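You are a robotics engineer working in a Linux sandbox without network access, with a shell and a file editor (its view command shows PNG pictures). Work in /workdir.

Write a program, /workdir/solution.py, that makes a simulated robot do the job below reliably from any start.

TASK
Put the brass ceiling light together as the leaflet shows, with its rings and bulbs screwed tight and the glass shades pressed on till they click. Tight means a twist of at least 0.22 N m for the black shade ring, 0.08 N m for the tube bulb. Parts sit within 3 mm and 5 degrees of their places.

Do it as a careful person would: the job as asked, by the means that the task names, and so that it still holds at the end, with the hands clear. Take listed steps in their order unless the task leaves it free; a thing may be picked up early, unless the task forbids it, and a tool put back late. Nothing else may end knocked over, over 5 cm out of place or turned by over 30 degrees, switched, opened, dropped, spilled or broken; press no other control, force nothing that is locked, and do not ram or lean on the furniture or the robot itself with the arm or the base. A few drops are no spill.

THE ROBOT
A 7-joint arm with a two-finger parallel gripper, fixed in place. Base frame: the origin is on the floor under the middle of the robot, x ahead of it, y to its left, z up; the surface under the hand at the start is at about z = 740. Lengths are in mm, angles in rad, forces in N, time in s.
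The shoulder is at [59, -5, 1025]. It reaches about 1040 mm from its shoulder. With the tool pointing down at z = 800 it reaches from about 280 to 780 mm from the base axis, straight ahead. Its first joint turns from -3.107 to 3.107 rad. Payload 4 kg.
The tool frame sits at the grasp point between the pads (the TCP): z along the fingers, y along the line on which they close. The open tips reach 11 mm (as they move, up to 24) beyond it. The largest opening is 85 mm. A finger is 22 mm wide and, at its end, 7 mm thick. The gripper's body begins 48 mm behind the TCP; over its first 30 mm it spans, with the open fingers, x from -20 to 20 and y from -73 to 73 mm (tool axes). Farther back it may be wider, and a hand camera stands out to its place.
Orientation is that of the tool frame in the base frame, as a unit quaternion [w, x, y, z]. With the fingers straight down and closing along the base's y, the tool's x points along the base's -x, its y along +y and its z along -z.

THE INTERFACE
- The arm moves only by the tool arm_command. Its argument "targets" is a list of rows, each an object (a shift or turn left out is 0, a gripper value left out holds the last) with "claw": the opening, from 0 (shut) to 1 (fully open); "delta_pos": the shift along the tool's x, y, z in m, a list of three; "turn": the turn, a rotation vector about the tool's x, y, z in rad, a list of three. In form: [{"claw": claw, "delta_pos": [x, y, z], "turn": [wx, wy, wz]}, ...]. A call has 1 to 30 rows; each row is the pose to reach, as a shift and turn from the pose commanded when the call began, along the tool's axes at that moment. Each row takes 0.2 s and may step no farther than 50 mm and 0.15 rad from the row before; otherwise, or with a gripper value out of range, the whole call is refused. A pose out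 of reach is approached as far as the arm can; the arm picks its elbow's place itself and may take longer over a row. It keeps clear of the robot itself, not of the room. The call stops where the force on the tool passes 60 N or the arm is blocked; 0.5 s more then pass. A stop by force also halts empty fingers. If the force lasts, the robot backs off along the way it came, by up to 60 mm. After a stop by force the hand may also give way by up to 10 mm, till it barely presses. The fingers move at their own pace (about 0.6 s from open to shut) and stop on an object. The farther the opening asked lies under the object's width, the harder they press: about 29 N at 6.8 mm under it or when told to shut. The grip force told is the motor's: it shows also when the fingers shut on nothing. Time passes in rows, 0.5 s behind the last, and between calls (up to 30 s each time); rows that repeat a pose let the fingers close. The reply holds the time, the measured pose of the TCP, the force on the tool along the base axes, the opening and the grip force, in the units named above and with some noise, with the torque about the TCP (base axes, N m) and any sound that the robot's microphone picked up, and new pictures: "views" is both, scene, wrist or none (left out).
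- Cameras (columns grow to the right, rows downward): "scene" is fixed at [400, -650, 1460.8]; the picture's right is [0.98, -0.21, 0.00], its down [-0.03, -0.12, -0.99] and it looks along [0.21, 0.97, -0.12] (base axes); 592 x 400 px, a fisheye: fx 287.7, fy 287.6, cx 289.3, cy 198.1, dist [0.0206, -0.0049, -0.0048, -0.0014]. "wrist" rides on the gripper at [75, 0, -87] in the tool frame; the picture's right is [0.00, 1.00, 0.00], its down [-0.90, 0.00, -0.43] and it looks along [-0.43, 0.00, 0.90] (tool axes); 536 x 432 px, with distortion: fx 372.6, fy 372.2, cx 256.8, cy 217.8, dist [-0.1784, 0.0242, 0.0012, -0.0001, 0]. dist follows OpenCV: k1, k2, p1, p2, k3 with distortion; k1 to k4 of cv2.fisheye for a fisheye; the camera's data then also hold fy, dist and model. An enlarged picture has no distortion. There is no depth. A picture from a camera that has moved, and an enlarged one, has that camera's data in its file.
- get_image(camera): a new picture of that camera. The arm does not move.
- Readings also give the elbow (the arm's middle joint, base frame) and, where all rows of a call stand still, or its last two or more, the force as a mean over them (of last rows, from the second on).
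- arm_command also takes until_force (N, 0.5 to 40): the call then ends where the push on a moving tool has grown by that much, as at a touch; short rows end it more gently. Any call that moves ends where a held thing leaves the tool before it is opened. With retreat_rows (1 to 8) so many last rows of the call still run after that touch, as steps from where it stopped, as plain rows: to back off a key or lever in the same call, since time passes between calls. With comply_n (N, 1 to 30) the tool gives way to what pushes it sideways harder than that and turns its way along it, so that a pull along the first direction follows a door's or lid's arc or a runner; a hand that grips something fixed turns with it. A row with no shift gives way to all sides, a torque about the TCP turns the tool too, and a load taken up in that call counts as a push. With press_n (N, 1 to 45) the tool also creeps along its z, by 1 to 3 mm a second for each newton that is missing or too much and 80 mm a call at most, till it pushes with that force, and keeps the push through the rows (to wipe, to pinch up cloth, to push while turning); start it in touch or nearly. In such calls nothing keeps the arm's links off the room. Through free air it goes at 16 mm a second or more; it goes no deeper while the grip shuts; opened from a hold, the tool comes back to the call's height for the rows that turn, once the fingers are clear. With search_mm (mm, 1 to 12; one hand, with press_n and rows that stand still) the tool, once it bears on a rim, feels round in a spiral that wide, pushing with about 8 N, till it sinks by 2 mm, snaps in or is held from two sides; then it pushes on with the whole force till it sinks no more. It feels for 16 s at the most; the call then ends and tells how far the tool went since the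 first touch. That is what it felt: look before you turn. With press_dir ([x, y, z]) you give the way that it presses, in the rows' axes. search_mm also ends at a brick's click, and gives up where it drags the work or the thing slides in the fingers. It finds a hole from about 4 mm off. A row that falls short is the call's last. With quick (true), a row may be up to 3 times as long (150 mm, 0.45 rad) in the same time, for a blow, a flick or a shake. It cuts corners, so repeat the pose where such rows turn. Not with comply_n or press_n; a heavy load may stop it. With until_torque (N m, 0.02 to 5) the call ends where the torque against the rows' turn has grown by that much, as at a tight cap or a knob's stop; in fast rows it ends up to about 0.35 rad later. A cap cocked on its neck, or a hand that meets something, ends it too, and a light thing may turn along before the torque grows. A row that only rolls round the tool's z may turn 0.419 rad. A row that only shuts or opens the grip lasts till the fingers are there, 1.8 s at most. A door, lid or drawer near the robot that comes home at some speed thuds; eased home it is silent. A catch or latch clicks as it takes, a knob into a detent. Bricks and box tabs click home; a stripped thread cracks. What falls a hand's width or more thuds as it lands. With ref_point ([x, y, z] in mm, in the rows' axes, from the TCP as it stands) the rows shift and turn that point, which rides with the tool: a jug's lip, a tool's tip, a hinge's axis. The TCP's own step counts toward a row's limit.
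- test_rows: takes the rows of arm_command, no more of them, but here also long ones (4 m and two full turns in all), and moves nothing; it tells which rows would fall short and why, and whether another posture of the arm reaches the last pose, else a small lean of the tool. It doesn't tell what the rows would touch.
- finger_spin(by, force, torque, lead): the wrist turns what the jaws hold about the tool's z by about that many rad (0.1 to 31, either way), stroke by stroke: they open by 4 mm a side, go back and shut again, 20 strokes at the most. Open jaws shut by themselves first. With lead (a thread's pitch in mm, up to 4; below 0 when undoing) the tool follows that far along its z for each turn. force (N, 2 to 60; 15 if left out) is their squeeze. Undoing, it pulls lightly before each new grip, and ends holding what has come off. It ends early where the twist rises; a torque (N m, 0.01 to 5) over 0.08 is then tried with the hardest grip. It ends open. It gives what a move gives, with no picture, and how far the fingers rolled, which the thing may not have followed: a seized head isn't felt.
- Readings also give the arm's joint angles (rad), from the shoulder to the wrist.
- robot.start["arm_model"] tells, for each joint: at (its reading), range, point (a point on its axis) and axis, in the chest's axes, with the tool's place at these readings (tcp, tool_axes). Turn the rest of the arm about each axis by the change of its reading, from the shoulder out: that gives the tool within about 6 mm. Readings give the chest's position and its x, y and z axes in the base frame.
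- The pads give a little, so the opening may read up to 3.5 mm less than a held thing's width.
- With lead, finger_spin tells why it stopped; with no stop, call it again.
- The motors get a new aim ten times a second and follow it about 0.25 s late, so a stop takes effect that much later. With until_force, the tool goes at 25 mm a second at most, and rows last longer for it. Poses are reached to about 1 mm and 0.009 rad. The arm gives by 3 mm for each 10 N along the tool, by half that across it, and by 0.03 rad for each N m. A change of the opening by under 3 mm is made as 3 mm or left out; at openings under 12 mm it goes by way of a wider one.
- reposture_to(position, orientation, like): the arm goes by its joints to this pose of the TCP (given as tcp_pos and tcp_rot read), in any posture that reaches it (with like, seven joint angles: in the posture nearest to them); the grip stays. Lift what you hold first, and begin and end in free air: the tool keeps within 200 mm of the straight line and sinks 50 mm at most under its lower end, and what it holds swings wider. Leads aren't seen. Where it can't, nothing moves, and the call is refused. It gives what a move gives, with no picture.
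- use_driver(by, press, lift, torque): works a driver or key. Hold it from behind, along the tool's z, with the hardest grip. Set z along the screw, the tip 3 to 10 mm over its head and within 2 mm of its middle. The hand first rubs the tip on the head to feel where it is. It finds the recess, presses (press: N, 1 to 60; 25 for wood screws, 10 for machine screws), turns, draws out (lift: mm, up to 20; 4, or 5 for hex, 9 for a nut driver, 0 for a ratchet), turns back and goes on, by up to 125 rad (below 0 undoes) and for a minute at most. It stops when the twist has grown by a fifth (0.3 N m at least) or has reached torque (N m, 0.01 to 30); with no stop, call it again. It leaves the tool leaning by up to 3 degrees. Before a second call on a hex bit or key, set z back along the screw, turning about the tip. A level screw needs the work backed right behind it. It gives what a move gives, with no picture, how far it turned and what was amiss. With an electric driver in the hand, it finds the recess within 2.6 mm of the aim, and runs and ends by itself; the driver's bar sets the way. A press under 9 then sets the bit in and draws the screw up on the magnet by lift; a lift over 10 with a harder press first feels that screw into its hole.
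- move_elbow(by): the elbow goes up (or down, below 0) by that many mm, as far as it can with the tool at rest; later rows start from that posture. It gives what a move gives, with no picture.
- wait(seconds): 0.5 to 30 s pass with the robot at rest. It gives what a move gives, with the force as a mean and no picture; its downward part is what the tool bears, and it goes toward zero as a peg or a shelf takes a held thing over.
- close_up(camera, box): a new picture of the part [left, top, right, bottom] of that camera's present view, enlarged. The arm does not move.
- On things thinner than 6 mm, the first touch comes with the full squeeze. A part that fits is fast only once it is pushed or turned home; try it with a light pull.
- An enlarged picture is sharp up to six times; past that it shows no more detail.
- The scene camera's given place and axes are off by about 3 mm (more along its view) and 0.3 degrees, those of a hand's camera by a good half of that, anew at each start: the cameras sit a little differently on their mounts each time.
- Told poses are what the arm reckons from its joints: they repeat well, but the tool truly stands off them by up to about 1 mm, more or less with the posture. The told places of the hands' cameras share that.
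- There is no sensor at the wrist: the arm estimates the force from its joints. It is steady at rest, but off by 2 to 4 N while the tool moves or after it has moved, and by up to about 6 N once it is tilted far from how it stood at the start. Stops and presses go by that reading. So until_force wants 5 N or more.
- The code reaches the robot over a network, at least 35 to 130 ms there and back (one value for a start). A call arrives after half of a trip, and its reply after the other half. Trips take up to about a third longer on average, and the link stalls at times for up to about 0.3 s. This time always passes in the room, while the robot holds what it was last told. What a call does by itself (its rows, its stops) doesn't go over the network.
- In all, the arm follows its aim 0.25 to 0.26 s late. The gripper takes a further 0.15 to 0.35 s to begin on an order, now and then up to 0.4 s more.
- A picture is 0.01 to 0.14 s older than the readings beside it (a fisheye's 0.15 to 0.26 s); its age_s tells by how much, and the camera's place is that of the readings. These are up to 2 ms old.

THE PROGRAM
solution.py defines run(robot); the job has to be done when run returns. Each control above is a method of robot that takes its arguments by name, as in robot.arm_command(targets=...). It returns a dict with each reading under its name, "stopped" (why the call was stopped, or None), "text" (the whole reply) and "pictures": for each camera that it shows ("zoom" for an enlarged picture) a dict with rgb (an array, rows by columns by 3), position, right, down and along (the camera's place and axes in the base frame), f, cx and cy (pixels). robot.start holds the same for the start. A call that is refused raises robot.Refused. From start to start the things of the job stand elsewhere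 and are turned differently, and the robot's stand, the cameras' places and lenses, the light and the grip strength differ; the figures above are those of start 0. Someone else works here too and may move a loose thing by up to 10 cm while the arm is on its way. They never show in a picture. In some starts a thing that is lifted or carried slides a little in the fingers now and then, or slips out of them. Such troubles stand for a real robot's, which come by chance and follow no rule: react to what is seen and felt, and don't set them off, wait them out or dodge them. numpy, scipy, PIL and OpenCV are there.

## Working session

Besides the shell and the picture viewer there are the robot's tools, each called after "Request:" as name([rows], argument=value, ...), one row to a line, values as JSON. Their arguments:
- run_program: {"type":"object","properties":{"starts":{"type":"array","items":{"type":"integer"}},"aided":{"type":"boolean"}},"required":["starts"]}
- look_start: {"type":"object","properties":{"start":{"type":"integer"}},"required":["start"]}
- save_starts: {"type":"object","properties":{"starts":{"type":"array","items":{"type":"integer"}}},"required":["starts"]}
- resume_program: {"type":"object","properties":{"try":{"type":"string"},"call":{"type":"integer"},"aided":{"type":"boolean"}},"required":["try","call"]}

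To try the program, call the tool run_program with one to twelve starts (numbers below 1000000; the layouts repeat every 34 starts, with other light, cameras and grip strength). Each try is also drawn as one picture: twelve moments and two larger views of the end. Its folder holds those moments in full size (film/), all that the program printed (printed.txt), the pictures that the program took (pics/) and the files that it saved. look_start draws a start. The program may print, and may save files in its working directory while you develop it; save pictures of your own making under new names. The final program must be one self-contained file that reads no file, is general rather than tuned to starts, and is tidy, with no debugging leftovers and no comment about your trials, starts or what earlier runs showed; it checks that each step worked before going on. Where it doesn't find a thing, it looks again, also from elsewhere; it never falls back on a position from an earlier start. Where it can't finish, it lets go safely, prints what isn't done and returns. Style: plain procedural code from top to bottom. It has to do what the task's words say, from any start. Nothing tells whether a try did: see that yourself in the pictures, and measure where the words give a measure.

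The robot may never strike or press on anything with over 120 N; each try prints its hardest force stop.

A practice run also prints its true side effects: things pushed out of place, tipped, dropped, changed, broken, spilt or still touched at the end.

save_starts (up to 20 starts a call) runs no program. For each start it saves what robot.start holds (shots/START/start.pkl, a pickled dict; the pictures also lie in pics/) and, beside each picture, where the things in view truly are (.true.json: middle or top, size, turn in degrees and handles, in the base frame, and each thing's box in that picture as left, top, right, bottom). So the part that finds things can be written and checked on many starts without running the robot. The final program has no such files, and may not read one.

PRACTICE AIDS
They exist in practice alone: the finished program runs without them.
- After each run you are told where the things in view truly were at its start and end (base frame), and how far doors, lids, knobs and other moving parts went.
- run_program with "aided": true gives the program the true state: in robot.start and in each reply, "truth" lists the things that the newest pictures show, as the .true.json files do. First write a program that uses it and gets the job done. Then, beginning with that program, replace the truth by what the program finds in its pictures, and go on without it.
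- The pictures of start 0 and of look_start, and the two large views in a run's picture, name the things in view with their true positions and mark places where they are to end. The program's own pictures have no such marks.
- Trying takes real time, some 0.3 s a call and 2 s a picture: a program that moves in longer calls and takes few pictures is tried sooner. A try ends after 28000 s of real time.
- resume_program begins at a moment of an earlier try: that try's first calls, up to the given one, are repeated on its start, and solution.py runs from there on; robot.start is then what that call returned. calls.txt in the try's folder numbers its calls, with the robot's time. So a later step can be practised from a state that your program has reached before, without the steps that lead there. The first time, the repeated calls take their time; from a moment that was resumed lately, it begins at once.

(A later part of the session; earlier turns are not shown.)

```bash
cd /workdir && cat src/a_head.py src/b_arm.py
```

```text
"""Assemble the brass ceiling light: galleries, rings, bulbs, shades, three of each.

Lengths are in mm and angles in rad. A thing is a dict with its kind, its centre "c" and its
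axis "a", which points up when the thing sits in its place on the light.
"""
import itertools
import math
import re

import cv2
import numpy as np
from scipy import ndimage, optimize
from scipy.spatial.transform import Rotation

UP = np.array([0.0, 0.0, 1.0])
DOWN_TOOL = np.diag([1.0, -1.0, -1.0])      # fingers down, camera on the +x side
FULL_OPEN = 85.0
CAMERA = np.array([75.0, 0.0, -87.0])       # in the tool frame
SIGHT = np.array([-0.259, 0.0, 0.966])      # a line of sight from it that passes the fingers

APPROACH = 100.0
LIFT = 80.0
DETOUR = 5.0                                # the price of laying a part down to grip it anew
TIGHT_PRICE = 6.5                           # a grasp that costs more has little room

ORDER = ("gallery", "ring", "bulb", "shade")
MATERIAL = {"gallery": "brass", "ring": "black", "bulb": "amber", "shade": "green"}

# Radius and length of the parts, and the opening that the jaws read on them.
RADIUS = {"gallery": 29.0, "ring": 21.0, "bulb": 12.5, "shade": 29.0}
LENGTH = {"gallery": 15.0, "ring": 13.0, "bulb": 85.0, "shade": 120.0}
GRIP_WIDTH = {"gallery": 56.3, "ring": 42.0, "bulb": 25.0, "shade": 57.0}

# The light bar: heights are counted from the table.
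BAR_HALF = (165.0, 40.0)
BAR_TOP = 26.0
SOCKET_PITCH = 115.0
SOCKET_TOP = 78.0

# The bulb rack, and how far it may be slid from where it stood.
RACK_HALF = (90.0, 28.0)
RACK_TOP = 27.0
RACK_LEEWAY = 36.0

# A part's underside when it is home, when it is only put on, when it has surely found its way
# in, and when it passes over its socket.
SEAT = {"gallery": 40.0, "ring": 55.0, "bulb": 58.5, "shade": 48.5}
REST = {"gallery": 40.0, "ring": 64.0, "bulb": 66.5, "shade": 50.0}
ENTERED = {"gallery": 68.0, "ring": 71.0, "bulb": 72.5, "shade": 54.0}
PASS = {"gallery": 100.0, "ring": 100.0, "bulb": 100.0, "shade": 165.0}

# Where to try when a part lands on its socket's rim: along and across the fingers.
PROBES = [(0, 0), (2.5, 0), (-2.5, 0), (0, 2.5), (0, -2.5), (5, 0), (-5, 0), (3, 3), (-3, 3), (3, -3), (-3, -3)]

# Squeeze (N), twist (N m) and pitch for screwing.
THREAD = {"ring": {"force": 20, "torque": 0.3, "lead": 3.0},
          "bulb": {"force": 15, "torque": 0.12, "lead": 2.8}}

state = {}


# ---------------------------------------------------------------- geometry

def unit(v):
    return v / np.linalg.norm(v, axis=-1, keepdims=True)


def spin(axis, angle):
    """Rotation matrices about one unit axis, for one angle or an array of them."""
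    k = np.cross(np.eye(3), axis)
    angle = np.asarray(angle, float)[..., None, None]
    return np.eye(3) + np.sin(angle) * k + (1 - np.cos(angle)) * (k @ k)


def rot_y(angle):
    return spin([0.0, 1.0, 0.0], angle)


def rot_z(angle):
    return spin(UP, angle)


def apply(matrices, vectors):
    return (matrices @ np.asarray(vectors, float)[..., None])[..., 0]


def heading(angle):
    angle = np.asarray(angle, float)
    return np.stack([np.cos(angle), np.sin(angle), 0 * angle], -1)


def bearing(v):
    return math.atan2(v[1], v[0])


def turn_onto(a, b):
    """The shortest rotation that takes the unit vector a to b."""
    return Rotation.align_vectors([b], [a])[0].as_matrix()


def rotation_size(matrix):
    return Rotation.from_matrix(matrix).magnitude()


# ---------------------------------------------------------------- the arm and the hand

def read_arm_model(start):
    model = {key: np.array(value, float) for key, value in start["arm_model"].items()}
    model["point"] += start["chest position"]
    model["tcp"] += start["chest position"]
    point = model["point"]
    model["shoulder"] = np.array([point[0, 0], point[0, 1], point[1, 2]])
    model["upper"] = abs((point[3] - point[1]) @ model["axis"][2])
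    model["fore"] = abs((point[5] - point[3]) @ model["axis"][4])
    model["hand"] = abs((model["tcp"] - point[5]) @ model["axis"][6])
    state["arm"] = model


def forward(q):
    """TCP, tool axes, and each joint's point and axis, for an array of postures."""
    arm = state["arm"]
    rot, shift = np.eye(3), np.zeros(q.shape[:-1] + (3,))
    points, axes = [], []
    for j in range(7):
        points.append(shift + apply(rot, arm["point"][j]))
        axes.append(0 * shift + apply(rot, arm["axis"][j]))
        rot = rot @ spin(unit(arm["axis"][j]), q[..., j] - arm["at"][j])
        shift = points[-1] - apply(rot, arm["point"][j])
    return (shift + apply(rot, arm["tcp"]), rot @ arm["tool_axes"].T,
            np.stack(points, -2), np.stack(axes, -2))


def postures(p, rot):
    """Postures (n, branches, 7) for n poses, and how far each stays from the arm's limits."""
    arm = state["arm"]
    upper, fore = arm["upper"], arm["fore"]
    swivel = np.array([0.0, 0.3, -0.3, 0.6, -0.6, 0.9, -0.9])[:, None]
    wrist = (p - arm["hand"] * rot[..., 2] - arm["shoulder"])[:, None]
    span = np.linalg.norm(wrist, axis=-1, keepdims=True)
    spare = (upper + fore - 4 - span[..., 0]) / 60
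    span = np.clip(span, upper - fore + 1, upper + fore - 0.1)
    ahead = unit(wrist)
    side = unit(np.cross(UP, ahead))
    along = (upper ** 2 - fore ** 2 + span ** 2) / (2 * span)
    out = np.cos(swivel) * np.cross(ahead, side) + np.sin(swivel) * side
    elbow = ahead * along + np.sqrt(upper ** 2 - along ** 2) * out
    lean = np.where((elbow * wrist)[..., :2].sum(-1) < 0, -1.0, 1.0)
    q1 = np.arctan2(lean * elbow[..., 1], lean * elbow[..., 0])
    q2 = lean * np.arccos(elbow[..., 2] / upper)
    frame = rot_z(q1) @ rot_y(q2)
    forearm = apply(frame.swapaxes(-1, -2), unit(ahead * span - elbow))
    q3, q4 = -np.arctan2(forearm[..., 1], forearm[..., 0]), np.arccos(forearm[..., 2])
    rest = (frame @ rot_z(-q3) @ rot_y(q4)).swapaxes(-1, -2) @ rot[:, None] @ rot_z(math.pi)
    branches = []
    for sign in (1, -1):
        q5 = -np.arctan2(sign * rest[..., 1, 2], sign * rest[..., 0, 2])
        q6 = sign * np.arccos(np.clip(rest[..., 2, 2], -1, 1))
        q7 = -np.arctan2(sign * rest[..., 2, 1], -sign * rest[..., 2, 0])
        branches.append(np.stack([q1, q2, q3, q4, q5, q6, q7], -1))
    q = np.concatenate(branches, 1)
    margin = np.minimum(q - arm["range"][:, 0], arm["range"][:, 1] - q).min(-1)
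    near_column = (np.linalg.norm(wrist[..., :2], axis=-1) - 190) / 200
    return q, np.minimum(margin, np.minimum(spare, near_column))


def tip_reach(width):
    """How far the finger tips lie beyond the TCP at this opening."""
    return math.sqrt(57.5 ** 2 - (width / 2 - 5.7) ** 2) - 33.0


def hand_balls(width):
    """Balls (x, y, z, radius) in the tool frame that cover the hand at this opening."""
    h, t = width / 2, tip_reach(width)
    half = [(x, h + 3.5, t - 3.5, 3.5) for x in (-8, 0, 8)]
    half += [(x, h + 7, t - z, 7) for x in (-5, 5) for z in (13, 23, 33)]
    half += [(x, h + 8, t - 45, 9) for x in (-11, 11)]
    half += [(0, h + 23, t - 50, 12), (0, max(h + 20, 52), -75, 17), (0, 20, -68, 21),
             (58, 26, -145, 27)]
    middle = [(0, 0, -105, 42), (0, 0, -150, 42), (0, 0, -200, 42), (0, 0, -250, 45),
              (0, 0, -305, 56), (79, 0, -96, 25), (-45, 0, -98, 27)]
    return np.array(half + [(x, -y, z, r) for x, y, z, r in half] + middle, float)


def part_balls(thing):
    """Balls that cover a part, in the frame that its centre and axis are given in."""
    radius, half = RADIUS[thing["kind"]], LENGTH[thing["kind"]] / 2
    rim = turn_onto(UP, thing["a"])
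    size = min(7.0, half)
    return np.array([[*(thing["c"] + s * thing["a"] + rim @ heading(k) * (radius - size)), size]
                     for s in np.linspace(size - half, half - size, 1 + int(half / 12))
                     for k in np.arange(8) * math.pi / 4])


def solid(centre, axes, half):
    """A box (three half sizes) or a cylinder along the third axis (radius, half length)."""
    return {"c": np.asarray(centre, float), "axes": axes, "half": np.array(half, float)}


def part_solid(thing):
    return solid(thing["c"], turn_onto(UP, thing["a"]),
                 (RADIUS[thing["kind"]], LENGTH[thing["kind"]] / 2))


def distance(points, solids):
    """How far each point is from the nearest of the solids."""
    nearest = np.full(points.shape[:-1], 1e3)
    for one in solids:
        local = np.abs((points - one["c"]) @ one["axes"])
        if len(one["half"]) == 2:
            local = np.stack([np.hypot(local[..., 0], local[..., 1]), local[..., 2]], -1)
        over = local - one["half"]
        gap = np.linalg.norm(np.maximum(over, 0), axis=-1) + np.minimum(over.max(-1), 0)
        nearest = np.minimum(nearest, gap)
    return nearest


def clearance(p, rot, balls, solids, finger_slack=0.0):
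    """The smallest gap between balls that ride with the tool and the room, for each pose."""
    points = p[..., None, :] + balls[:, :3] @ rot.swapaxes(-1, -2)
    over_table = points[..., 2] - state["table"] + finger_slack * (balls[:, 3] < 10)
    return (np.minimum(distance(points, solids), over_table) - balls[:, 3]).min(-1)


# ---------------------------------------------------------------- moving

def note(reply):
    """Keep the newest readings, and notice a click or a part that has left the fingers."""
    w, x, y, z = reply["tcp_rot"]
    state["p"] = np.array(reply["tcp_pos"], float)
    state["rot"] = Rotation.from_quat([x, y, z, w]).as_matrix()
    state["q"] = np.array(reply["joint angles"], float)
    state["width"] = reply["grip_width"]
    state["force"] = np.array(reply["contact_force"], float)
    if state["held"] and (state["width"] < GRIP_WIDTH[state["held"]["kind"]] - 8
                          or "left the tool" in (reply["stopped"] or "")):
        state.update(held=None, stale=True)
    for sound in re.findall("snap|click|pop", "".join(re.findall("heard:.*", reply["text"]))):
        state["clicked"] = sound != "pop"
    return reply


def move(robot, p, rot=None, step=40.0, width=None, **options):
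    """Go straight to a pose, in rows of at most this many mm."""
    rot = state["rot"] if rot is None else rot
    while True:
        shift = state["rot"].T @ (p - state["p"])
        turn = Rotation.from_matrix(state["rot"].T @ rot).as_rotvec()
        count = math.ceil(max(np.linalg.norm(shift) / step, np.linalg.norm(turn) / 0.1, 1))
        rows = [{"delta_pos": (shift * k / count / 1000).tolist(),
                 "turn": (turn * k / count).tolist()} for k in range(1, min(count, 30) + 1)]
        if width is not None:
            rows[0]["claw"] = min(width / FULL_OPEN, 1.0)
        reply = note(robot.arm_command(targets=rows, **options))
        if count <= 30 or reply["stopped"] or "out of reach" in reply["text"]:
            return reply


def set_jaws(robot, width):
    return note(robot.arm_command(targets=[{"claw": min(width / FULL_OPEN, 1.0)}]))


def reposture(robot, p, rot, q):
    x, y, z, w = Rotation.from_matrix(rot).as_quat()
    return note(robot.reposture_to(position=[float(v) for v in p], like=[float(v) for v in q],
                                   orientation=[float(w), float(x), float(y), float(z)]))


def choose(path, rots, balls, solids, cost=0.0):
    """Pick the best of n short paths, given as places (steps, n, 3) and tool axes.

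    Returns its index, the posture at its first step and its price, or None if none is free.
    """
    path = np.array(path)
    rots = np.broadcast_to(rots, path.shape + (3,))
    q, margin = map(np.array, zip(*map(postures, path, rots)))
    steady = np.abs(np.diff(q, axis=0)).max((0, 3), initial=0) < 1.0
    margin = np.where(steady, margin.min(0), -1)
    reached = margin.max(1) > 0.06
    gap = np.zeros(len(reached))
    gap[reached] = clearance(path[:, reached], rots[:, reached], balls, solids, 30.0).min(0)
    price = (cost + 12 / (np.clip(gap, 0, 25) + 2))[:, None] + 0.25 / np.clip(margin, 0.01, 0.35)
    price += 0.5 * np.abs(q[0, ..., 2]) + 0.08 * np.abs(q[0] - state["q"]).max(-1)
    price += 2 * np.maximum(0.3 - np.abs(q[..., 5]).min(0), 0)
    price[(margin <= 0.06) | (gap[:, None] < 0.5)] = np.inf
    index, branch = np.unravel_index(np.argmin(price), price.shape)
    if not np.isfinite(price[index, branch]):
        return None
    return index, q[0, index, branch], price[index, branch]


def route_gap(corners, balls, solids):
    """The clearance of hand and forearm along straight lines between postures."""
    q = np.concatenate([np.linspace(a, b, 24) for a, b in zip(corners, corners[1:])])
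    p, rot, joints, _ = forward(q)
    forearm = np.linspace(joints[:, 3], joints[:, 5], 6)
    return np.minimum(clearance(p, rot, balls, solids), distance(forearm, solids).min(0) - 50)


def exact_posture(p, rot, q):
    """Refine a rough posture with the arm's own model."""
    limits = state["arm"]["range"]
    for _ in range(8):
        now, axes_now, joints, axes = forward(q)
        jacobian = np.hstack([np.cross(axes, now - joints), 300 * axes]).T
        error = np.r_[p - now, 300 * Rotation.from_matrix(rot @ axes_now.T).as_rotvec()]
        q = q + jacobian.T @ np.linalg.solve(jacobian @ jacobian.T + 400 * np.eye(6), error)
        q = np.clip(q, limits[:, 0] + 0.04, limits[:, 1] - 0.04)
    return q


def follow(robot, q, goal=None, depth=0):
    """Go to a posture by the joints, in pieces short enough to keep to the straight line.

    A short piece that is refused is driven in rows, which steer the elbow round the robot's mast.
    """
    p, rot = goal or forward(q)[:2]
    if np.abs(q - state["q"])[:6].max() < 0.9:
        try:
            return not reposture(robot, p, rot, q)["stopped"]
        except robot.Refused:
            if np.linalg.norm(p - state["p"]) < 130 and rotation_size(state["rot"].T @ rot) < 0.4:
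                return not move(robot, p, rot, step=20)["stopped"] and np.linalg.norm(p - state["p"]) < 5
    return (depth < 4 and follow(robot, (q + state["q"]) / 2, None, depth + 1)
            and follow(robot, q, goal, depth + 1))


def travel(robot, p, rot, q, balls, solids):
    """Go to a pose through free air, over whatever stands between. True if it got there."""
    q = exact_posture(p, rot, q)
    limits = state["arm"]["range"]
    for _ in range(3):
        routes = [[state["q"], q]]
        for rise, fold in itertools.product((0.1, 0.2, 0.35, 0.55), (0.0, -0.25, 0.25)):
            bend = np.array([0, -rise, 0, fold, 0, 0, 0])
            routes.append([state["q"], *np.clip([state["q"] + bend, q + bend],
                                                limits[:, 0] + 0.1, limits[:, 1] - 0.1), q])
        gaps = [route_gap(route, balls, solids) for route in routes]
        enough = min(35.0, gaps[0][0] - 3, gaps[0][-1] - 3)
        best = np.argmax([min(gap.min(), enough) for gap in gaps])
        if gaps[best].min() < min(enough, 5.0):
            return False
        if (all(follow(robot, corner) for corner in routes[best][1:-1])
                and follow(robot, q, (p, rot))):
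            return True
    return False
```

```bash
cd /workdir && cat src/d_vision.py
```

```text
# ---------------------------------------------------------------- pictures

def project(view, points):
    local = (points - view["position"]) @ view["axes"]
    depth = np.maximum(local[..., 2], 1e-3)
    x, y = np.clip(local[..., 0] / depth, -1.3, 1.3), np.clip(local[..., 1] / depth, -1.3, 1.3)
    k1, k2, p1, p2, k3 = view["dist"]
    r2 = x * x + y * y
    scale = 1 + r2 * (k1 + r2 * (k2 + r2 * k3))
    u = x * scale + 2 * p1 * x * y + p2 * (r2 + 2 * x * x)
    v = y * scale + p1 * (r2 + 2 * y * y) + 2 * p2 * x * y
    return np.stack([view["cx"] + view["f"] * u, view["cy"] + view["fy"] * v], -1)


def sample(image, pixels):
    """The image at these pixels; 0 outside it."""
    grid = pixels.reshape(pixels.shape[0], -1, 2).astype(np.float32)
    values = cv2.remap(image, grid, None, cv2.INTER_LINEAR)
    return values.reshape(pixels.shape[:-1] + image.shape[2:])


def mount_camera(view, correction):
    """Set the view's camera from its told place and a correction (shift, turn) in tool axes."""
    view["position"] = view["told position"] + view["rot"] @ correction[:3]
    view["axes"] = Rotation.from_rotvec(view["rot"] @ correction[3:]).as_matrix() @ view["told axes"]


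def uncovered(view, balls):
    """1 where the picture is not hidden by these balls, which ride with the tool."""
    mask = np.ones(view["logs"].shape[:2], np.float32)
    centres = view["p"] + balls[:, :3] @ view["rot"].T
    depths = (centres - view["position"]) @ view["axes"][:, 2]
    for (u, v), depth, radius in zip(project(view, centres), depths, balls[:, 3]):
        if depth > 30 and radius < 15:
            cv2.circle(mask, (round(u), round(v)), round(view["f"] * (radius + 2.5) / depth), 0, -1)
    return mask


def make_view(reply):
    """A wrist picture as brightness, redness and yellowness, each counted from the table's wood."""
    picture = reply["pictures"]["wrist"]
    view = {key: picture[key] for key in ("f", "fy", "cx", "cy", "dist")}
    view.update({"p": state["p"], "rot": state["rot"], "told position": picture["position"],
                 "told axes": np.stack([picture["right"], picture["down"], picture["along"]], 1)})
    mount_camera(view, state["camera"])
    logs = np.log(cv2.GaussianBlur(picture["rgb"].astype(np.float32), (0, 0), 0.7) + 4)
    red, green, blue = cv2.split(logs)
    view["logs"] = cv2.merge([green, red - green, green - blue])
    view["open"] = uncovered(view, riding_balls())
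    balance(view)
    return view


def balance(view):
    """Find the wood's colour in this picture: near the known one, else the commonest warm one."""
    pixels = view["logs"][::4, ::4].reshape(-1, 3)
    wood = state["wood"]
    if wood is None:
        reds, yellows = np.arange(0.0, 0.3, 0.01), np.arange(0.17, 0.46, 0.01)
        counts = np.histogram2d(*pixels[pixels[:, 0] > 4.5, 1:].T, [reds, yellows])[0]
        row, column = np.unravel_index(np.argmax(ndimage.gaussian_filter(counts, 1)), counts.shape)
        wood = np.array([4.95, reds[row], yellows[column]])
    for reach in (0.05, 0.04, 0.03):
        near = (np.abs(pixels - wood) < (0.45, reach * 0.7, reach)).all(1)
        if near.sum() > 600:
            wood = np.median(pixels[near], 0)
    view["colour"] = view["logs"] - wood.astype(np.float32)


def look(robot):
    return make_view(note(robot.arm_command(targets=[{}], views="wrist")))


def ramp(values, low, high):
    return np.clip((values - low) / (high - low), 0, 1)


def material(view, name):
    """How much each pixel looks like a material, from 0 to 1."""
    light, red, yellow = cv2.split(view["colour"])
    if name == "brass":
        return ramp(yellow, 0.14, 0.30)
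    if name == "black":
        return ramp(light, -0.45, -0.8) * ramp(yellow, 0.2, 0.1) * ramp(yellow, -0.6, -0.45)
    if name == "amber":
        return (ramp(yellow, 0.03, 0.10) * ramp(yellow, 0.34, 0.24) * ramp(red, -0.03, 0.0)
                * ramp(light, -0.5, -0.3))
    if name == "silver":
        return ramp(yellow, -0.03, -0.12) * ramp(red, -0.25, -0.15)
    if name == "green":
        return (ramp(red, -0.08, -0.15) * ramp(0.6 * yellow - red, 0.07, 0.14)
                * ramp(yellow, -0.55, -0.42) * ramp(light, -1.3, -1.0))
    if name == "blue":
        return ramp(yellow, -0.4, -0.55)
    if name == "paper":
        return (ramp(yellow, -0.09, -0.15) * ramp(yellow, -0.36, -0.3) * ramp(light, -0.7, -0.45)
                * ramp(red, -0.2, -0.14))
    return ramp(np.hypot(red * 1.5, yellow), 0.09, 0.06) * ramp(light, -0.9, -0.6)


# ---------------------------------------------------------------- finding things on the table

def ground_grid(centre, half, height, cell):
    steps = np.arange(-half, half + 1, cell)
    x, y = np.meshgrid(centre[0] + steps, centre[1] + steps, indexing="ij")
    return np.stack([x, y, 0 * x + state["table"] + height], -1)


def plan_view(views, grid, names):
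    """Materials on a level grid, mixed from the views that look most steeply at each cell."""
    total, maps = 0.0, dict.fromkeys(names, 0.0)
    for view in views:
        pixels = project(view, grid)
        steep = unit(view["position"] - grid)[..., 2]
        weight = (sample(view["open"], pixels) > 0.99) * (steep > 0.45) * steep ** 12
        total = total + weight
        for name in names:
            maps[name] = maps[name] + weight * sample(material(view, name), pixels)
    maps = {name: (value / np.maximum(total, 1e-9)).astype(np.float32) for name, value in maps.items()}
    return maps, (total > 0).astype(np.float32)


def stencil(kind, u, v):
    """The regions of a thing seen from above, as (material, weight, region); its body first.

    u runs along the thing, and v across it.
    """
    r, side = np.hypot(u, v), np.abs(v)

    def border(length, width, near, far):
        out = np.maximum(np.abs(u) - length, side - width)
        return (out > near) & (out < far)

    if kind == "gallery":
        return [("brass", 1, (r > 18) & (r < 27)), ("brass", -0.4, r < 7),
                ("brass", -1, (r > 35) & (r < 42)), ("wood", 0.3, (r > 35) & (r < 42))]
    if kind == "ring":
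        return [("black", 1, (r > 15) & (r < 20.5)), ("black", -0.5, r < 8),
                ("black", -1, (r > 28) & (r < 34)), ("wood", 0.3, (r > 28) & (r < 34))]
    if kind == "bulb":
        return [("amber", 0.8, (u > -16) & (u < 39) & (side < 11)),
                ("silver", 0.4, (u > -42) & (u < -25) & (side < 5)),
                ("amber", -0.8, border(42, 12, 4, 10)), ("wood", 0.2, border(42, 12, 4, 10))]
    if kind == "shade":
        return [("green", 1, border(60, 29, -99, -2)), ("green", -0.7, border(64, 29, 4, 12)),
                ("wood", 0.3, border(64, 29, 4, 12))]
    if kind == "bar":
        return [("brass", 1, border(*BAR_HALF, -16, -2)), ("brass", -1, border(*BAR_HALF, 5, 16)),
                ("wood", 0.3, border(*BAR_HALF, 5, 16))]
    if kind == "rack":
        return [("blue", 1, border(*RACK_HALF, -14, -2)), ("blue", -1, border(*RACK_HALF, 3, 12))]
    return [("paper", 1, (u > 1) & (u < 13) & (side < 205)), ("paper", -0.7, (u > -16) & (u < -3) & (side < 205)),
            ("paper", -0.6, (u > -4) & (u < 10) & (side > 218) & (side < 250)),
            ("wood", 0.3, (u > -16) & (u < -3) & (side < 205))]


# For each kind: the height to look at, the size of a cell, the stencil's reach, and the span
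# (in half turns) and number of its headings.
SEARCH = {"gallery": (8, 3, 45, 1, 1), "ring": (7, 2.5, 35, 1, 1), "bulb": (12.5, 3, 60, 2, 32),
          "shade": (29, 5, 90, 1, 18), "bar": (20, 4, 196, 1, 60),
          "rack": (22, 4, 112, 1, 36), "leaflet": (0, 4, 256, 2, 120)}


def detect(views, kind, centre, half, count=1, least=0.6, seen=0.8):
    """The best matches for a kind within a square of the table, as (score, centre, heading)."""
    height, cell, reach, span, turns = SEARCH[kind]
    grid = ground_grid(centre, half + reach, height, cell)
    x, y = np.meshgrid(*[np.arange(-reach, reach + 1, cell)] * 2, indexing="ij")
    maps, known = plan_view(views, grid, {name for name, _, _ in stencil(kind, x, y)})
    best, angles = np.zeros(known.shape), np.zeros(known.shape)
    for angle in np.arange(turns) * span * math.pi / turns:
        cos, sin = math.cos(angle), math.sin(angle)
        score = 0.0
        for index, (name, weight, region) in enumerate(stencil(kind, x * cos + y * sin, y * cos - x * sin)):
            kernel = (region / region.sum()).astype(np.float32)
            cover = cv2.filter2D(known, -1, kernel, borderType=cv2.BORDER_CONSTANT)
            share = cv2.filter2D(maps[name], -1, kernel, borderType=cv2.BORDER_CONSTANT)
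            score = score + weight * share / np.maximum(cover, seen if index == 0 else 0.5)
        angles[score > best] = angle
        best = np.maximum(best, score)
    best[np.abs(grid - grid.mean((0, 1))).max(-1) > half] = 0
    found = []
    while len(found) < count and best.max() > least:
        peak = np.unravel_index(np.argmax(best), best.shape)
        found.append((best[peak], grid[peak].copy(), angles[peak]))
        offset = (grid - grid[peak]) @ rot_z(angles[peak])
        length, width = {"bulb": (60, 20), "shade": (90, 45)}.get(kind, (38, 38))
        best[(np.abs(offset[..., 0]) < length) & (np.abs(offset[..., 1]) < width)] = 0
    return found


# ---------------------------------------------------------------- measuring things by their edges

# Each shape as cylinders (from, to, radius) and further circles (at, radius) along its axis,
# counted from its centre; those of a socket and of a hole in the rack are counted from the top.
CYLINDERS = {"gallery": [(-7.5, 0.5, 29), (0.5, 6, 24)], "ring": [(-6.5, 6.5, 21)],
             "bulb": [(-41, -30, 6.8), (-30, -23, 8.2), (-14, 31, 12.5)],
             "shade": [(-60, 60, 29)], "socket": [(-38, -3.8, 14)], "hole": []}
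CIRCLES = {"gallery": [(7.5, 22.5), (7.5, 14.5)], "ring": [(6.5, 16)], "bulb": [(-22, 8.4)],
           "shade": [], "socket": [(-1.3, 12), (-1.3, 9.25)], "hole": [(0, 9.25)]}


def shape_solids(thing):
    axes = turn_onto(UP, thing["a"])
    return [solid(thing["c"] + thing["a"] * (low + high) / 2, axes, (radius, (high - low) / 2))
            for low, high, radius in CYLINDERS[thing["kind"]]]


def shape_edges(thing, eye):
    """Points on the edges that a thing can show to the eye, and the way each edge runs."""
    kind, centre, axis = thing["kind"], thing["c"], thing["a"]
    axes = turn_onto(UP, axis)
    points, ways = [], []
    circles = [(s, radius) for low, high, radius in CYLINDERS[kind] for s in (low, high)]
    for s, radius in CIRCLES[kind] + ([] if kind == "bulb" else circles):
        out = heading(np.linspace(0, 2 * math.pi, max(int(radius * 2.5), 30), endpoint=False)) @ axes.T
        points.append(centre + s * axis + radius * out)
        ways.append(np.cross(axis, out))
    towards = (eye - centre) - axis * ((eye - centre) @ axis)
    away = np.linalg.norm(towards)
    for (low, high, radius), sign in itertools.product(CYLINDERS[kind], (1, -1)):
        if away > radius * 1.2:
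            out = spin(axis, sign * math.acos(radius / away)) @ towards / away
            stations = np.arange(low + 0.5, high, 0.8 if kind == "bulb" else 2.0)[:, None]
            points.append(centre + stations * axis + radius * out)
            ways.append(0 * stations + axis)
    if kind == "bulb":
        for s, radius, sign in ((30.5, 12.3, 1), (-36.3, 6.5, -1)):
            sight = unit(eye - centre - s * axis)
            pole = unit(sign * axis - sight * (sign * axis @ sight))
            out = spin(sight, np.linspace(-1, 1, int(radius * 3))) @ pole
            points.append(centre + s * axis + radius * out)
            ways.append(np.cross(sight, out))
    return np.concatenate(points), np.concatenate(ways)


def visible_edges(view, things, covers=(), mask=None):
    """The edge points of these things that nothing hides, and their normals in the picture."""
    points, ways = map(np.concatenate, zip(*[shape_edges(thing, view["position"]) for thing in things]))
    opaque = [one for thing in [*things, *covers] if thing["kind"] not in ("shade", "bulb")
              for one in shape_solids(thing)]
    rays = points + np.geomspace(1.5, 90, 14)[:, None, None] * unit(view["position"] - points)
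    pixels = project(view, points)
    along = project(view, points + ways) - pixels
    keep = (distance(rays, opaque).min(0) > -0.4) & (np.linalg.norm(along, axis=-1) > 0.2)
    keep &= sample(view["open"] if mask is None else mask, pixels) > 0.99
    return points[keep], unit(along[keep]) @ [[0, 1], [-1, 0]]


def fit_edges(view, things, freedoms, covers=(), mask=None):
    """Move things together till their edges lie on the picture's.

    Each freedom is (way, pivot, reach): a shift along the way if the pivot is None, else a turn.
    Returns the moved things and the mean strength of the edges under them, from 0 to 1.
    """
    contrast = view["colour"] * np.float32([1.0, 3.0, 2.5])
    strength = 0.0
    for narrowing in (1.0, 0.35, 0.12, 0.04):
        points, normals = visible_edges(view, things, covers, mask)
        if len(points) < 25:
            return things, 0.0
        pixels = project(view, points)
        flows = [way if pivot is None else np.cross(way, points - pivot) for way, pivot, _ in freedoms]
        reach = np.array([one[2] for one in freedoms]) * narrowing
        gain = np.stack([((project(view, points + 0.01 * r * flow) - pixels) * normals).sum(-1) * 100
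                         for flow, r in zip(flows, reach)], -1)
        levels = {1: 41, 2: 21, 3: 15}.get(len(freedoms), 9)
        trials = np.array(list(itertools.product(np.linspace(-1, 1, levels), repeat=len(freedoms))))
        span = np.abs(gain).sum(1).max() + 6
        offsets = np.arange(-span, span, 0.25)
        profile = sample(contrast, pixels[:, None] + offsets[:, None] * normals[:, None])
        blur = max(np.abs(gain).mean(0).max() / levels * 1.2, 0.5)
        slope = np.linalg.norm(ndimage.gaussian_filter1d(profile, 2.5, 1, order=1), axis=-1) * 4
        edge = ndimage.gaussian_filter1d(slope / (slope + 0.1), blur * 4, 1)
        bins = np.rint((trials @ gain.T + span) * 4).astype(int)
        scores = edge[np.arange(len(points)), bins].mean(1)
        best = np.argmax(scores - 0.01 * narrowing * (trials ** 2).sum(1))
        strength = scores[best]
        for (way, pivot, _), amount in zip(freedoms, trials[best] * reach):
            things = [moved(thing, way, pivot, amount) for thing in things]
    return things, strength


def colour_match(view, thing):
    """How much more of a part's material lies inside its outline than just outside, up to 1."""
    outline = cv2.convexHull(project(view, shape_edges(thing, view["position"])[0]).astype(np.int32))
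    inside = cv2.fillConvexPoly(np.zeros(view["open"].shape, np.uint8), outline, 1)
    band = (cv2.dilate(inside, np.ones((17, 17))) - cv2.dilate(inside, np.ones((5, 5)))) * view["open"]
    share, inside = material(view, MATERIAL[thing["kind"]]), inside * view["open"]
    return ((share * inside).sum() / max(inside.sum(), 0.6 * cv2.contourArea(outline), 1)
            - (share * band).sum() / max(band.sum(), 1))


def moved(thing, way, pivot, amount):
    if pivot is None:
        return {**thing, "c": thing["c"] + way * amount}
    turn = spin(way, amount)
    return {**thing, "c": pivot + turn @ (thing["c"] - pivot), "a": turn @ thing["a"]}


def level_freedoms(reach, pivot=None, turn=0.0):
    shifts = [(way, None, reach) for way in np.eye(3)[:2]]
    return shifts if pivot is None else shifts + [(UP, pivot, turn)]
```

```bash
cd /workdir && cat src/e_scene.py src/f_plan.py
```

```text
# ---------------------------------------------------------------- what is known of the table

def socket(index):
    bar = state["bar"]
    top = bar["c"] + (index - 1) * SOCKET_PITCH * heading(bar["yaw"]) + SOCKET_TOP * UP
    return {"kind": "socket", "c": top, "a": UP}


def on_socket(index, kind, underside):
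    rise = underside + LENGTH[kind] / 2 - SOCKET_TOP
    return {"kind": kind, "c": socket(index)["c"] + rise * UP, "a": UP}


def stack(index):
    """A socket and the parts that are on it."""
    return [socket(index)] + [on_socket(index, *entry) for entry in state["stacks"][index].items()]


def lying(thing):
    return abs(thing["a"][2]) < 0.6


def free_sockets(kind):
    return [index for index in range(3) if kind not in state["stacks"][index]]


def fixed_solids():
    bar = state["bar"]
    solids = [solid(bar["c"], rot_z(bar["yaw"]), (*BAR_HALF, BAR_TOP)), *state["furniture"].values()]
    for index in range(3):
        solids.append(solid(socket(index)["c"] - 39 * UP, np.eye(3), (15, 39)))
        solids += [part_solid(thing) for thing in stack(index)[1:]]
    return solids


def obstacles(without=None):
    """Solids for all that stands on the table; one tall slab as long as it hasn't been seen."""
    if not state["overview"]:
        return [solid([0, 0, state["table"]], np.eye(3), (2000, 290))]
    return fixed_solids() + [part_solid(thing) for thing in state["loose"] if thing is not without]


def riding_balls():
    """Balls that cover the hand and what it holds."""
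    balls = hand_balls(state["width"])
    return np.vstack([balls, part_balls(state["held"])]) if state["held"] else balls


def go(robot, p, rot, q):
    return travel(robot, p, rot, q, riding_balls(), obstacles())


def table_point(azimuth, radius):
    return radius * heading(azimuth) + state["table"] * UP


def outward(point):
    return bearing(point - state["arm"]["shoulder"])


def leaned(rots, point, degrees):
    """Tool axes with the fingers tipped away from the robot by each of these angles."""
    leans = spin(heading(outward(point) - math.pi / 2), np.radians(degrees))
    return (leans[:, None] @ rots).reshape(-1, 3, 3)


# ---------------------------------------------------------------- looking

def inspect(robot, point, reach, turn=None, slant=0.0):
    """Look down at a point from this far, with the tool turned so from outward. None if it can't."""
    turns = np.arange(12) * math.pi / 6 if turn is None else np.array([turn])
    rots = leaned(rot_z(outward(point) + turns) @ DOWN_TOOL, point, np.arange(-20, 61, 10))
    places = point - rots @ (CAMERA + reach * SIGHT)
    cost = 6 * (np.arccos(-(rots @ SIGHT)[:, 2]) - slant) ** 2 - 0.1 * (rots * state["rot"]).sum((1, 2))
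    best = choose([places], rots, riding_balls() + [0, 0, 0, 10], obstacles(), cost)
    return look(robot) if best and go(robot, places[best[0]], rots[best[0]], best[1]) else None


def fit_bar(view, reach):
    """Correct the bar's place by the sockets and what is on them. True if they were seen."""
    things = [stack(index) for index in range(3)]
    fitted, strength = fit_edges(view, sum(things, []),
                                 level_freedoms(reach, state["bar"]["c"], reach / 150))
    if strength < 0.42:
        return False
    first, middle, last = [thing["c"] for thing in fitted if thing["kind"] == "socket"]
    state["bar"] = {"c": middle - SOCKET_TOP * UP, "yaw": bearing(last - first)}
    return True


def spot_bar(view, near):
    """Find the bar within reach of a point and take the wood's colour from around it."""
    before = state["bar"]
    for _, centre, yaw in detect([view], "bar", near, 130, least=0.55):
        if before and math.cos(yaw - before["yaw"]) < 0:
            yaw += math.pi
        state["bar"] = {"c": np.r_[centre[:2], state["table"]], "yaw": yaw}
        if fit_bar(view, 12):
            around = heading(np.arange(0, 2 * math.pi, 0.02)) * (220, 75, 0) @ rot_z(-yaw)
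            pixels = project(view, state["bar"]["c"] + around)
            state["wood"] = np.median(sample(view["logs"], pixels)[sample(view["open"], pixels) > 0.99], 0)
            return True
    state["bar"] = before
    return False


def check_bar(robot):
    """Measure the bar's place again from above, as work on it may have shifted it."""
    view = inspect(robot, socket(1)["c"], 340)
    return bool(view) and (fit_bar(view, 4) or spot_bar(view, state["bar"]["c"]))


def find_bar(robot):
    """Look over the table till the light bar shows. True if it did."""
    first = bearing(state["bar"]["c"] if state["bar"] else state["p"])
    for radius, offset in itertools.product((620, 780, 460), (0, 0.4, -0.4, 0.8, -0.8, 1.3, -1.3)):
        point = table_point(first + offset, radius)
        view = inspect(robot, point, 540, 0.0)
        for _, centre, _ in detect([view], "bar", point, 300, least=0.55) if view else []:
            view = inspect(robot, centre, 470, 0.0)
            if view and spot_bar(view, centre):
                return True
    return False


def fit_rack(view, reach):
    """Correct the rack's place by its three holes, if they show."""
    rack = state["furniture"].get("rack")
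    if rack:
        holes = [{"kind": "hole", "c": rack["c"] + rack["axes"] @ (60 * k, 0, RACK_TOP), "a": UP}
                 for k in (-1, 0, 1)]
        if len(visible_edges(view, holes)[0]) > 40:
            holes, strength = fit_edges(view, holes, level_freedoms(reach, rack["c"], reach / 70))
            if strength > 0.6:
                rack["c"] = holes[1]["c"] - RACK_TOP * UP
                rack["axes"] = rot_z(bearing(holes[2]["c"] - holes[0]["c"]))


def find_furniture(views):
    """The bulb rack and the leaflet, which the hand has to keep off."""
    for _, centre, yaw in detect(views, "rack", state["bar"]["c"], 420, least=0.55):
        state["furniture"]["rack"] = solid(centre - 22 * UP, rot_z(yaw), (*RACK_HALF, RACK_TOP))
        fit_rack(min(views, key=lambda view: np.linalg.norm(project(view, centre) - (260, 160))), 6)
    for _, foot, yaw in detect(views, "leaflet", state["bar"]["c"], 380, least=0.65):
        axes = rot_z(yaw) @ rot_y(0.5)
        state["furniture"]["leaflet"] = solid(foot + axes @ (57, 0, 130), axes, (60, 218, 178))


def measure(view, thing, reach):
    """A thing on the table moved onto its edges in the picture, and how strong those are."""
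    turns = (thing["c"], min(reach / 45, 0.25)) if lying(thing) else ()
    [thing], strength = fit_edges(view, [thing], level_freedoms(reach, *turns))
    return thing, strength


def remeasure(view, thing):
    """Correct a loose part's place from a near picture. False if it isn't there."""
    seen, strength = measure(view, thing, 8)
    if strength < 0.36 or colour_match(view, seen) < 0.25:
        return False
    thing.update(seen)
    return True


def spot_parts(view):
    """The loose parts that one picture may show, each with a score and its line of sight."""
    eye, ahead = view["position"], view["axes"][:, 2]
    middle = eye + ahead * (state["table"] - eye[2]) / ahead[2]
    fixed, found = fixed_solids(), []
    for kind in filter(free_sockets, ORDER):
        for match, centre, angle in detect([view], kind, middle, 360, 5, 0.45 if kind == "shade" else 0.7):
            back = unit(eye - centre)
            sight = centre + np.arange(-2, 400, 4)[:, None] * back
            axis = heading(angle) if kind in ("bulb", "shade") else UP
            guesses = [(0.0, axis, 20), (31.0, UP, 35)] if kind == "shade" else [(0.0, axis, 9)]
            if distance(centre + back * RACK_TOP / back[2] - (SEARCH[kind][0] + 5) * UP, fixed) < -2:
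                guesses = [(RACK_TOP, axis, guesses[0][2])]     # it lies on the rack or on the bar
            for rise, axis, reach in guesses:
                if distance(sight[sight[:, 2] > centre[2] + rise - 3], fixed).min() > 3:
                    guess = {"kind": kind, "c": centre + back * rise / back[2], "a": axis}
                    thing, strength = measure(view, guess, reach)
                    match = 1.3 * colour_match(view, thing) if kind == "shade" else match
                    score = match + 2 * strength + back[2] - 0.4 * (rise == RACK_TOP)
                    if match > 0.7 and strength > 0.38:
                        found.append({**thing, "score": score, "sight": sight})
    return found


def merge_parts(found):
    """The best of the parts found, without those that overlap or show through a better one."""
    parts = []
    for thing in sorted(found, key=lambda thing: -thing["score"]):
        known, balls = [part_solid(part) for part in parts], part_balls(thing)
        if (distance(thing["sight"], known).min() > 2
                and (distance(balls[:, :3], known) - balls[:, 3]).min() > -10):
            parts.append(thing)
    return parts


def survey(robot, wide=False):
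    """Find the bar and all that lies around it afresh. True if the bar was found."""
    if not state["held"]:
        set_jaws(robot, FULL_OPEN)
    if not find_bar(robot):
        return False
    azimuth, views = bearing(state["bar"]["c"]), []
    for radius, count, way in ((460, 3, 1), (640, 4, -1), (820, 3, 1)):
        span = 1.0 if wide else 0.17 * count
        for offset in np.linspace(-way * span, way * span, count + 3 * wide):
            views += filter(None, [inspect(robot, table_point(azimuth + offset, radius), 470, 0.0)])
    if not views:
        return False
    find_furniture(views)
    state.update(overview=views, loose=merge_parts(sum(map(spot_parts, views), [])), stale=False)
    return True


def calibrate(robot):
    """Find the camera's true mount and the table's height from the sockets, seen from all sides."""
    sightings = []
    for turn in (2.1, 0.7, -0.7, -2.1):
        view = inspect(robot, socket(1)["c"], 300, turn)
        for index in range(3) if view else []:
            [seen], strength = fit_edges(view, [socket(index)], level_freedoms(5))
            if strength > 0.6:
                sightings.append((view, index, project(view, seen["c"])))
    guess = np.r_[np.zeros(6), state["bar"]["c"], state["bar"]["yaw"]]
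    spread = np.array([1.0, 1.0, 1.0, 0.002, 0.002, 0.002, 5.0, 5.0, 0.6, 0.03])

    def misses(steps):
        values = guess + steps * spread
        state.update(camera=values[:6], table=values[8], bar={"c": values[6:9], "yaw": values[9]})
        errors = [steps]
        for view, index, pixel in sightings:
            mount_camera(view, state["camera"])
            errors.append((project(view, socket(index)["c"]) - pixel) / 0.6)
        return np.concatenate(errors)

    misses(optimize.least_squares(misses, np.zeros(10), loss="soft_l1").x)
    for thing in state["loose"]:
        thing["c"][2] += state["table"] - guess[8]


# ---------------------------------------------------------------- planning grasps and placings

def in_tool(thing, p, rot):
    """A thing as it sits in the hand at this pose, midway between the pads."""
    return {**thing, "c": rot.T @ (thing["c"] - p) * (1, 0, 1), "a": rot.T @ thing["a"]}


def held_now():
    held = state["held"]
    return {**held, "c": state["p"] + state["rot"] @ held["c"], "a": state["rot"] @ held["a"]}


def top_grasps(thing):
    """Grasps of a flat part, as (part with its axis as it will be mounted, p, rot, cost)."""
    kind = thing["kind"]
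    for yaw, degrees in itertools.product(np.arange(24) * math.pi / 12, range(-40, 41, 8)):
        pitch, side = math.radians(degrees), math.copysign(1, degrees)
        level = rot_z(outward(thing["c"]) + yaw) @ DOWN_TOOL
        rot = level @ rot_y(pitch)
        corner = thing["c"] - (LENGTH[kind] / 2 - 1.5) * UP
        corner = corner - side * (11 - 14 * abs(math.sin(pitch))) * level[:, 0]
        yield thing, corner - rot @ (-11 * side, 0, tip_reach(2 * RADIUS[kind])), rot, abs(degrees) / 10


def standing_grasps(thing):
    """Grasps of a standing shade, each by its slope and its depth under the rim.

    One that stands on its head is taken from the side, so that it can be turned over or laid flat.
    """
    holds = [(60, 36), (70, 53), (80, 54), (90, 48), (90, 60), (90, 72)]
    if thing["a"][2] > 0:
        holds = [(0, 18), (15, 19), (30, 21), (45, 26), (60, 36)]
    for yaw, (slope, depth), side in itertools.product(np.arange(24) * math.pi / 12, holds, (1, -1)):
        rot = rot_z(outward(thing["c"]) + yaw) @ DOWN_TOOL @ rot_y(side * math.radians(slope))
        yield thing, thing["c"] + (LENGTH["shade"] / 2 - depth) * UP, rot, slope / 90


def side_grasps(thing, opening):
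    """Grasps across a lying tube; the slope is the angle between the fingers and its axis."""
    kind = thing["kind"]
    width = 2 * RADIUS[kind]
    ends = (1, -1) if kind == "shade" and not thing.get("known way up") else (1,)
    slopes = range(50, 91, 10) if kind == "shade" else range(40, 131, 10)
    for end, slope, roll, flip in itertools.product(ends, slopes, range(-24, 25, 4), (1, -1)):
        axis = end * thing["a"]
        below = spin(axis, math.radians(roll)) @ -UP
        z = below * math.sin(math.radians(slope)) - axis * math.cos(math.radians(slope))
        y = flip * np.cross(axis, below)
        rot = np.stack([np.cross(y, z), y, z], 1)
        room = [(RADIUS[kind] - 1.5 - 11 * abs(rot[2, 0]) - (w / 2 + 7) * abs(rot[2, 1])) / -rot[2, 2]
                + tip_reach(width) - tip_reach(w) for w in (width, opening)]
        overlap = min(*room, 16.0)
        if overlap > 2.5:
            station = 11.0 if kind == "bulb" else max(6.0, 126 - 2 * slope)
            p = thing["c"] + station * axis - z * (tip_reach(width) - overlap)
            yield {**thing, "a": axis}, p, rot, abs(slope - 70) / 40 + abs(roll) / 12 + 4 / overlap


def holding_level(down):
    """Tool axes, for a full circle of headings, that point this way in the hand straight down."""
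    return rot_z(np.arange(36) * math.pi / 18) @ turn_onto(DOWN_TOOL @ down, -UP) @ DOWN_TOOL


def plan_placing(held, solids):
    """The best free socket for a part that is held like this; None if there is none.

    The middle socket is preferred, as its neighbours would later be in the way.
    """
    kind, rots, plans = held["kind"], holding_level(-held["a"]), []
    for index in free_sockets(kind):
        over, rest = [on_socket(index, kind, height[kind])["c"] - rots @ held["c"] for height in (PASS, REST)]
        path = [over, (over + rest) / 2, rest - 4 * UP, rest - 60 * rots[..., 2]]
        best = choose(path, rots, hand_balls(GRIP_WIDTH[kind] + 18), solids)
        if best:
            plans.append({"index": index, "p": over[best[0]], "rot": rots[best[0]], "q": best[1],
                          "price": best[2] - (index == 1)})
    return min(plans, key=lambda plan: plan["price"], default=None)


def plan_grasp(thing, detour, lift=LIFT):
    """The best free grasp of a part, or None. It is "direct" if the part can be put on from it."""
    width, solids, plans, placings = 2 * RADIUS[thing["kind"]], obstacles(thing), [], {}
    for spare, shift, extra in ((20, 0, 0), (12, 0, 0.6), (12, 4.5, 2), (12, -4.5, 2), (5, 0, 3),
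                                (12, 7.5, 5), (12, -7.5, 5)):
        if plans and min(plan["price"] for plan in plans) < extra + 3:
            break
        parts, places, rots, costs = zip(*(
            side_grasps(thing, width + spare) if lying(thing)
            else standing_grasps(thing) if thing["kind"] == "shade" else top_grasps(thing)))
        onward = []
        for part, p, rot in zip(parts, places, rots):
            held = in_tool(part, p, rot)
            key = (*np.round(held["a"], 2), round(held["c"] @ held["a"] / 6))
            if key not in placings:
                placings[key] = detour and plan_placing(held, solids)
            onward.append(min(placings[key]["price"], detour) if placings[key] else detour)
        rots = np.array(rots)
        places = places + shift * rots[..., 1]
        path = [places - back * rots[..., 2] for back in (APPROACH, 60, 40, 25, 12, 0)]
        costs = extra + np.add(costs, onward) - 0.15 * (rots * state["rot"]).sum((1, 2))
        best = choose([*path, places + lift * UP], rots, hand_balls(width + spare), solids, costs)
        if best:
            k = best[0]
            plans.append({"thing": thing, "part": parts[k], "p": places[k], "rot": rots[k], "q": best[1],
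                          "opening": width + spare, "lift": lift, "price": best[2],
                          "direct": onward[k] < detour})
    return min(plans, key=lambda plan: plan["price"], default=None)


def rack_gap(thing, shift=0.0):
    """The gap between a part and the rack, were that shifted so."""
    rack, balls = state["furniture"].get("rack"), part_balls(thing)
    return (distance(balls[:, :3] - shift, [rack]) - balls[:, 3]).min() if rack else math.inf


def plan_sliding(thing):
    """A grasp of the rack and a short slide that takes it off a part; None if there is none."""
    rack = state["furniture"]["rack"]
    solids = [one for one in obstacles() if one is not rack]
    outline = np.array([(x, y, 14) for x in np.linspace(-1, 1, 19) for y in np.linspace(-1, 1, 7)])
    outline = rack["c"] + (outline * (*RACK_HALF, 1)) @ rack["axes"].T
    least = min(distance(outline, solids).min() - 1, 5.0)
    shifts = [size * heading(k * math.pi / 8) for size in (12, 18, 24, 30, 35) for k in range(16)]
    shifts = [shift for shift in shifts if np.linalg.norm(state["rack shift"] + shift) < RACK_LEEWAY
              and distance(outline + np.linspace(shift / 3, shift, 3)[:, None], solids).min() > least]
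    shift = max(shifts, key=lambda shift: min(rack_gap(thing, shift), 25) - np.linalg.norm(shift) / 9,
                default=None)
    if shift is None or rack_gap(thing, shift) < rack_gap(thing) + 6:
        return None
    grasps = list(itertools.product(range(-75, 76, 25), (0, math.pi), np.radians(range(-30, 31, 15))))
    rots = np.array([rack["axes"] @ rot_z(flip) @ DOWN_TOOL @ rot_y(pitch) for _, flip, pitch in grasps])
    tips = rack["c"] + np.array([(station, 0, 11) for station, _, _ in grasps]) @ rack["axes"].T
    places, opening = tips - tip_reach(2 * RACK_HALF[1]) * rots[..., 2], 2 * RACK_HALF[1] + 14
    path = [places - back * rots[..., 2] + slid for back, slid in
            ((APPROACH, 0), (40, 0), (15, 0), (0, 0), (0, shift), (25, shift), (60, shift))]
    best = choose(path, rots, hand_balls(opening), solids, np.abs(grasps) @ (0.01, 0, 1))
    return best and {"p": places[best[0]], "rot": rots[best[0]], "q": best[1], "opening": opening,
                     "shift": shift}


def free_spots():
    """Points on the bare table top, the roomiest first, with the room around each."""
    grid = ground_grid(state["bar"]["c"], 420, 0, 10)
    maps, _ = plan_view(state["overview"], grid, ["wood"])
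    wood = cv2.morphologyEx((maps["wood"] > 0.5).astype(np.uint8), cv2.MORPH_CLOSE, np.ones((8, 8)))
    room = np.minimum(10 * ndimage.distance_transform_edt(np.pad(wood, 1))[1:-1, 1:-1],
                      distance(grid + 8 * UP, obstacles() + state["shunned"]))
    radius = np.linalg.norm((grid - state["arm"]["shoulder"])[..., :2], axis=-1)
    worth = np.minimum(room, 90) - np.maximum(np.abs(radius - 500) - 120, 0) / 2
    order = np.argsort(-worth[::2, ::2], axis=None)[:25]
    return grid[::2, ::2].reshape(-1, 3)[order], worth[::2, ::2].reshape(-1)[order]
```

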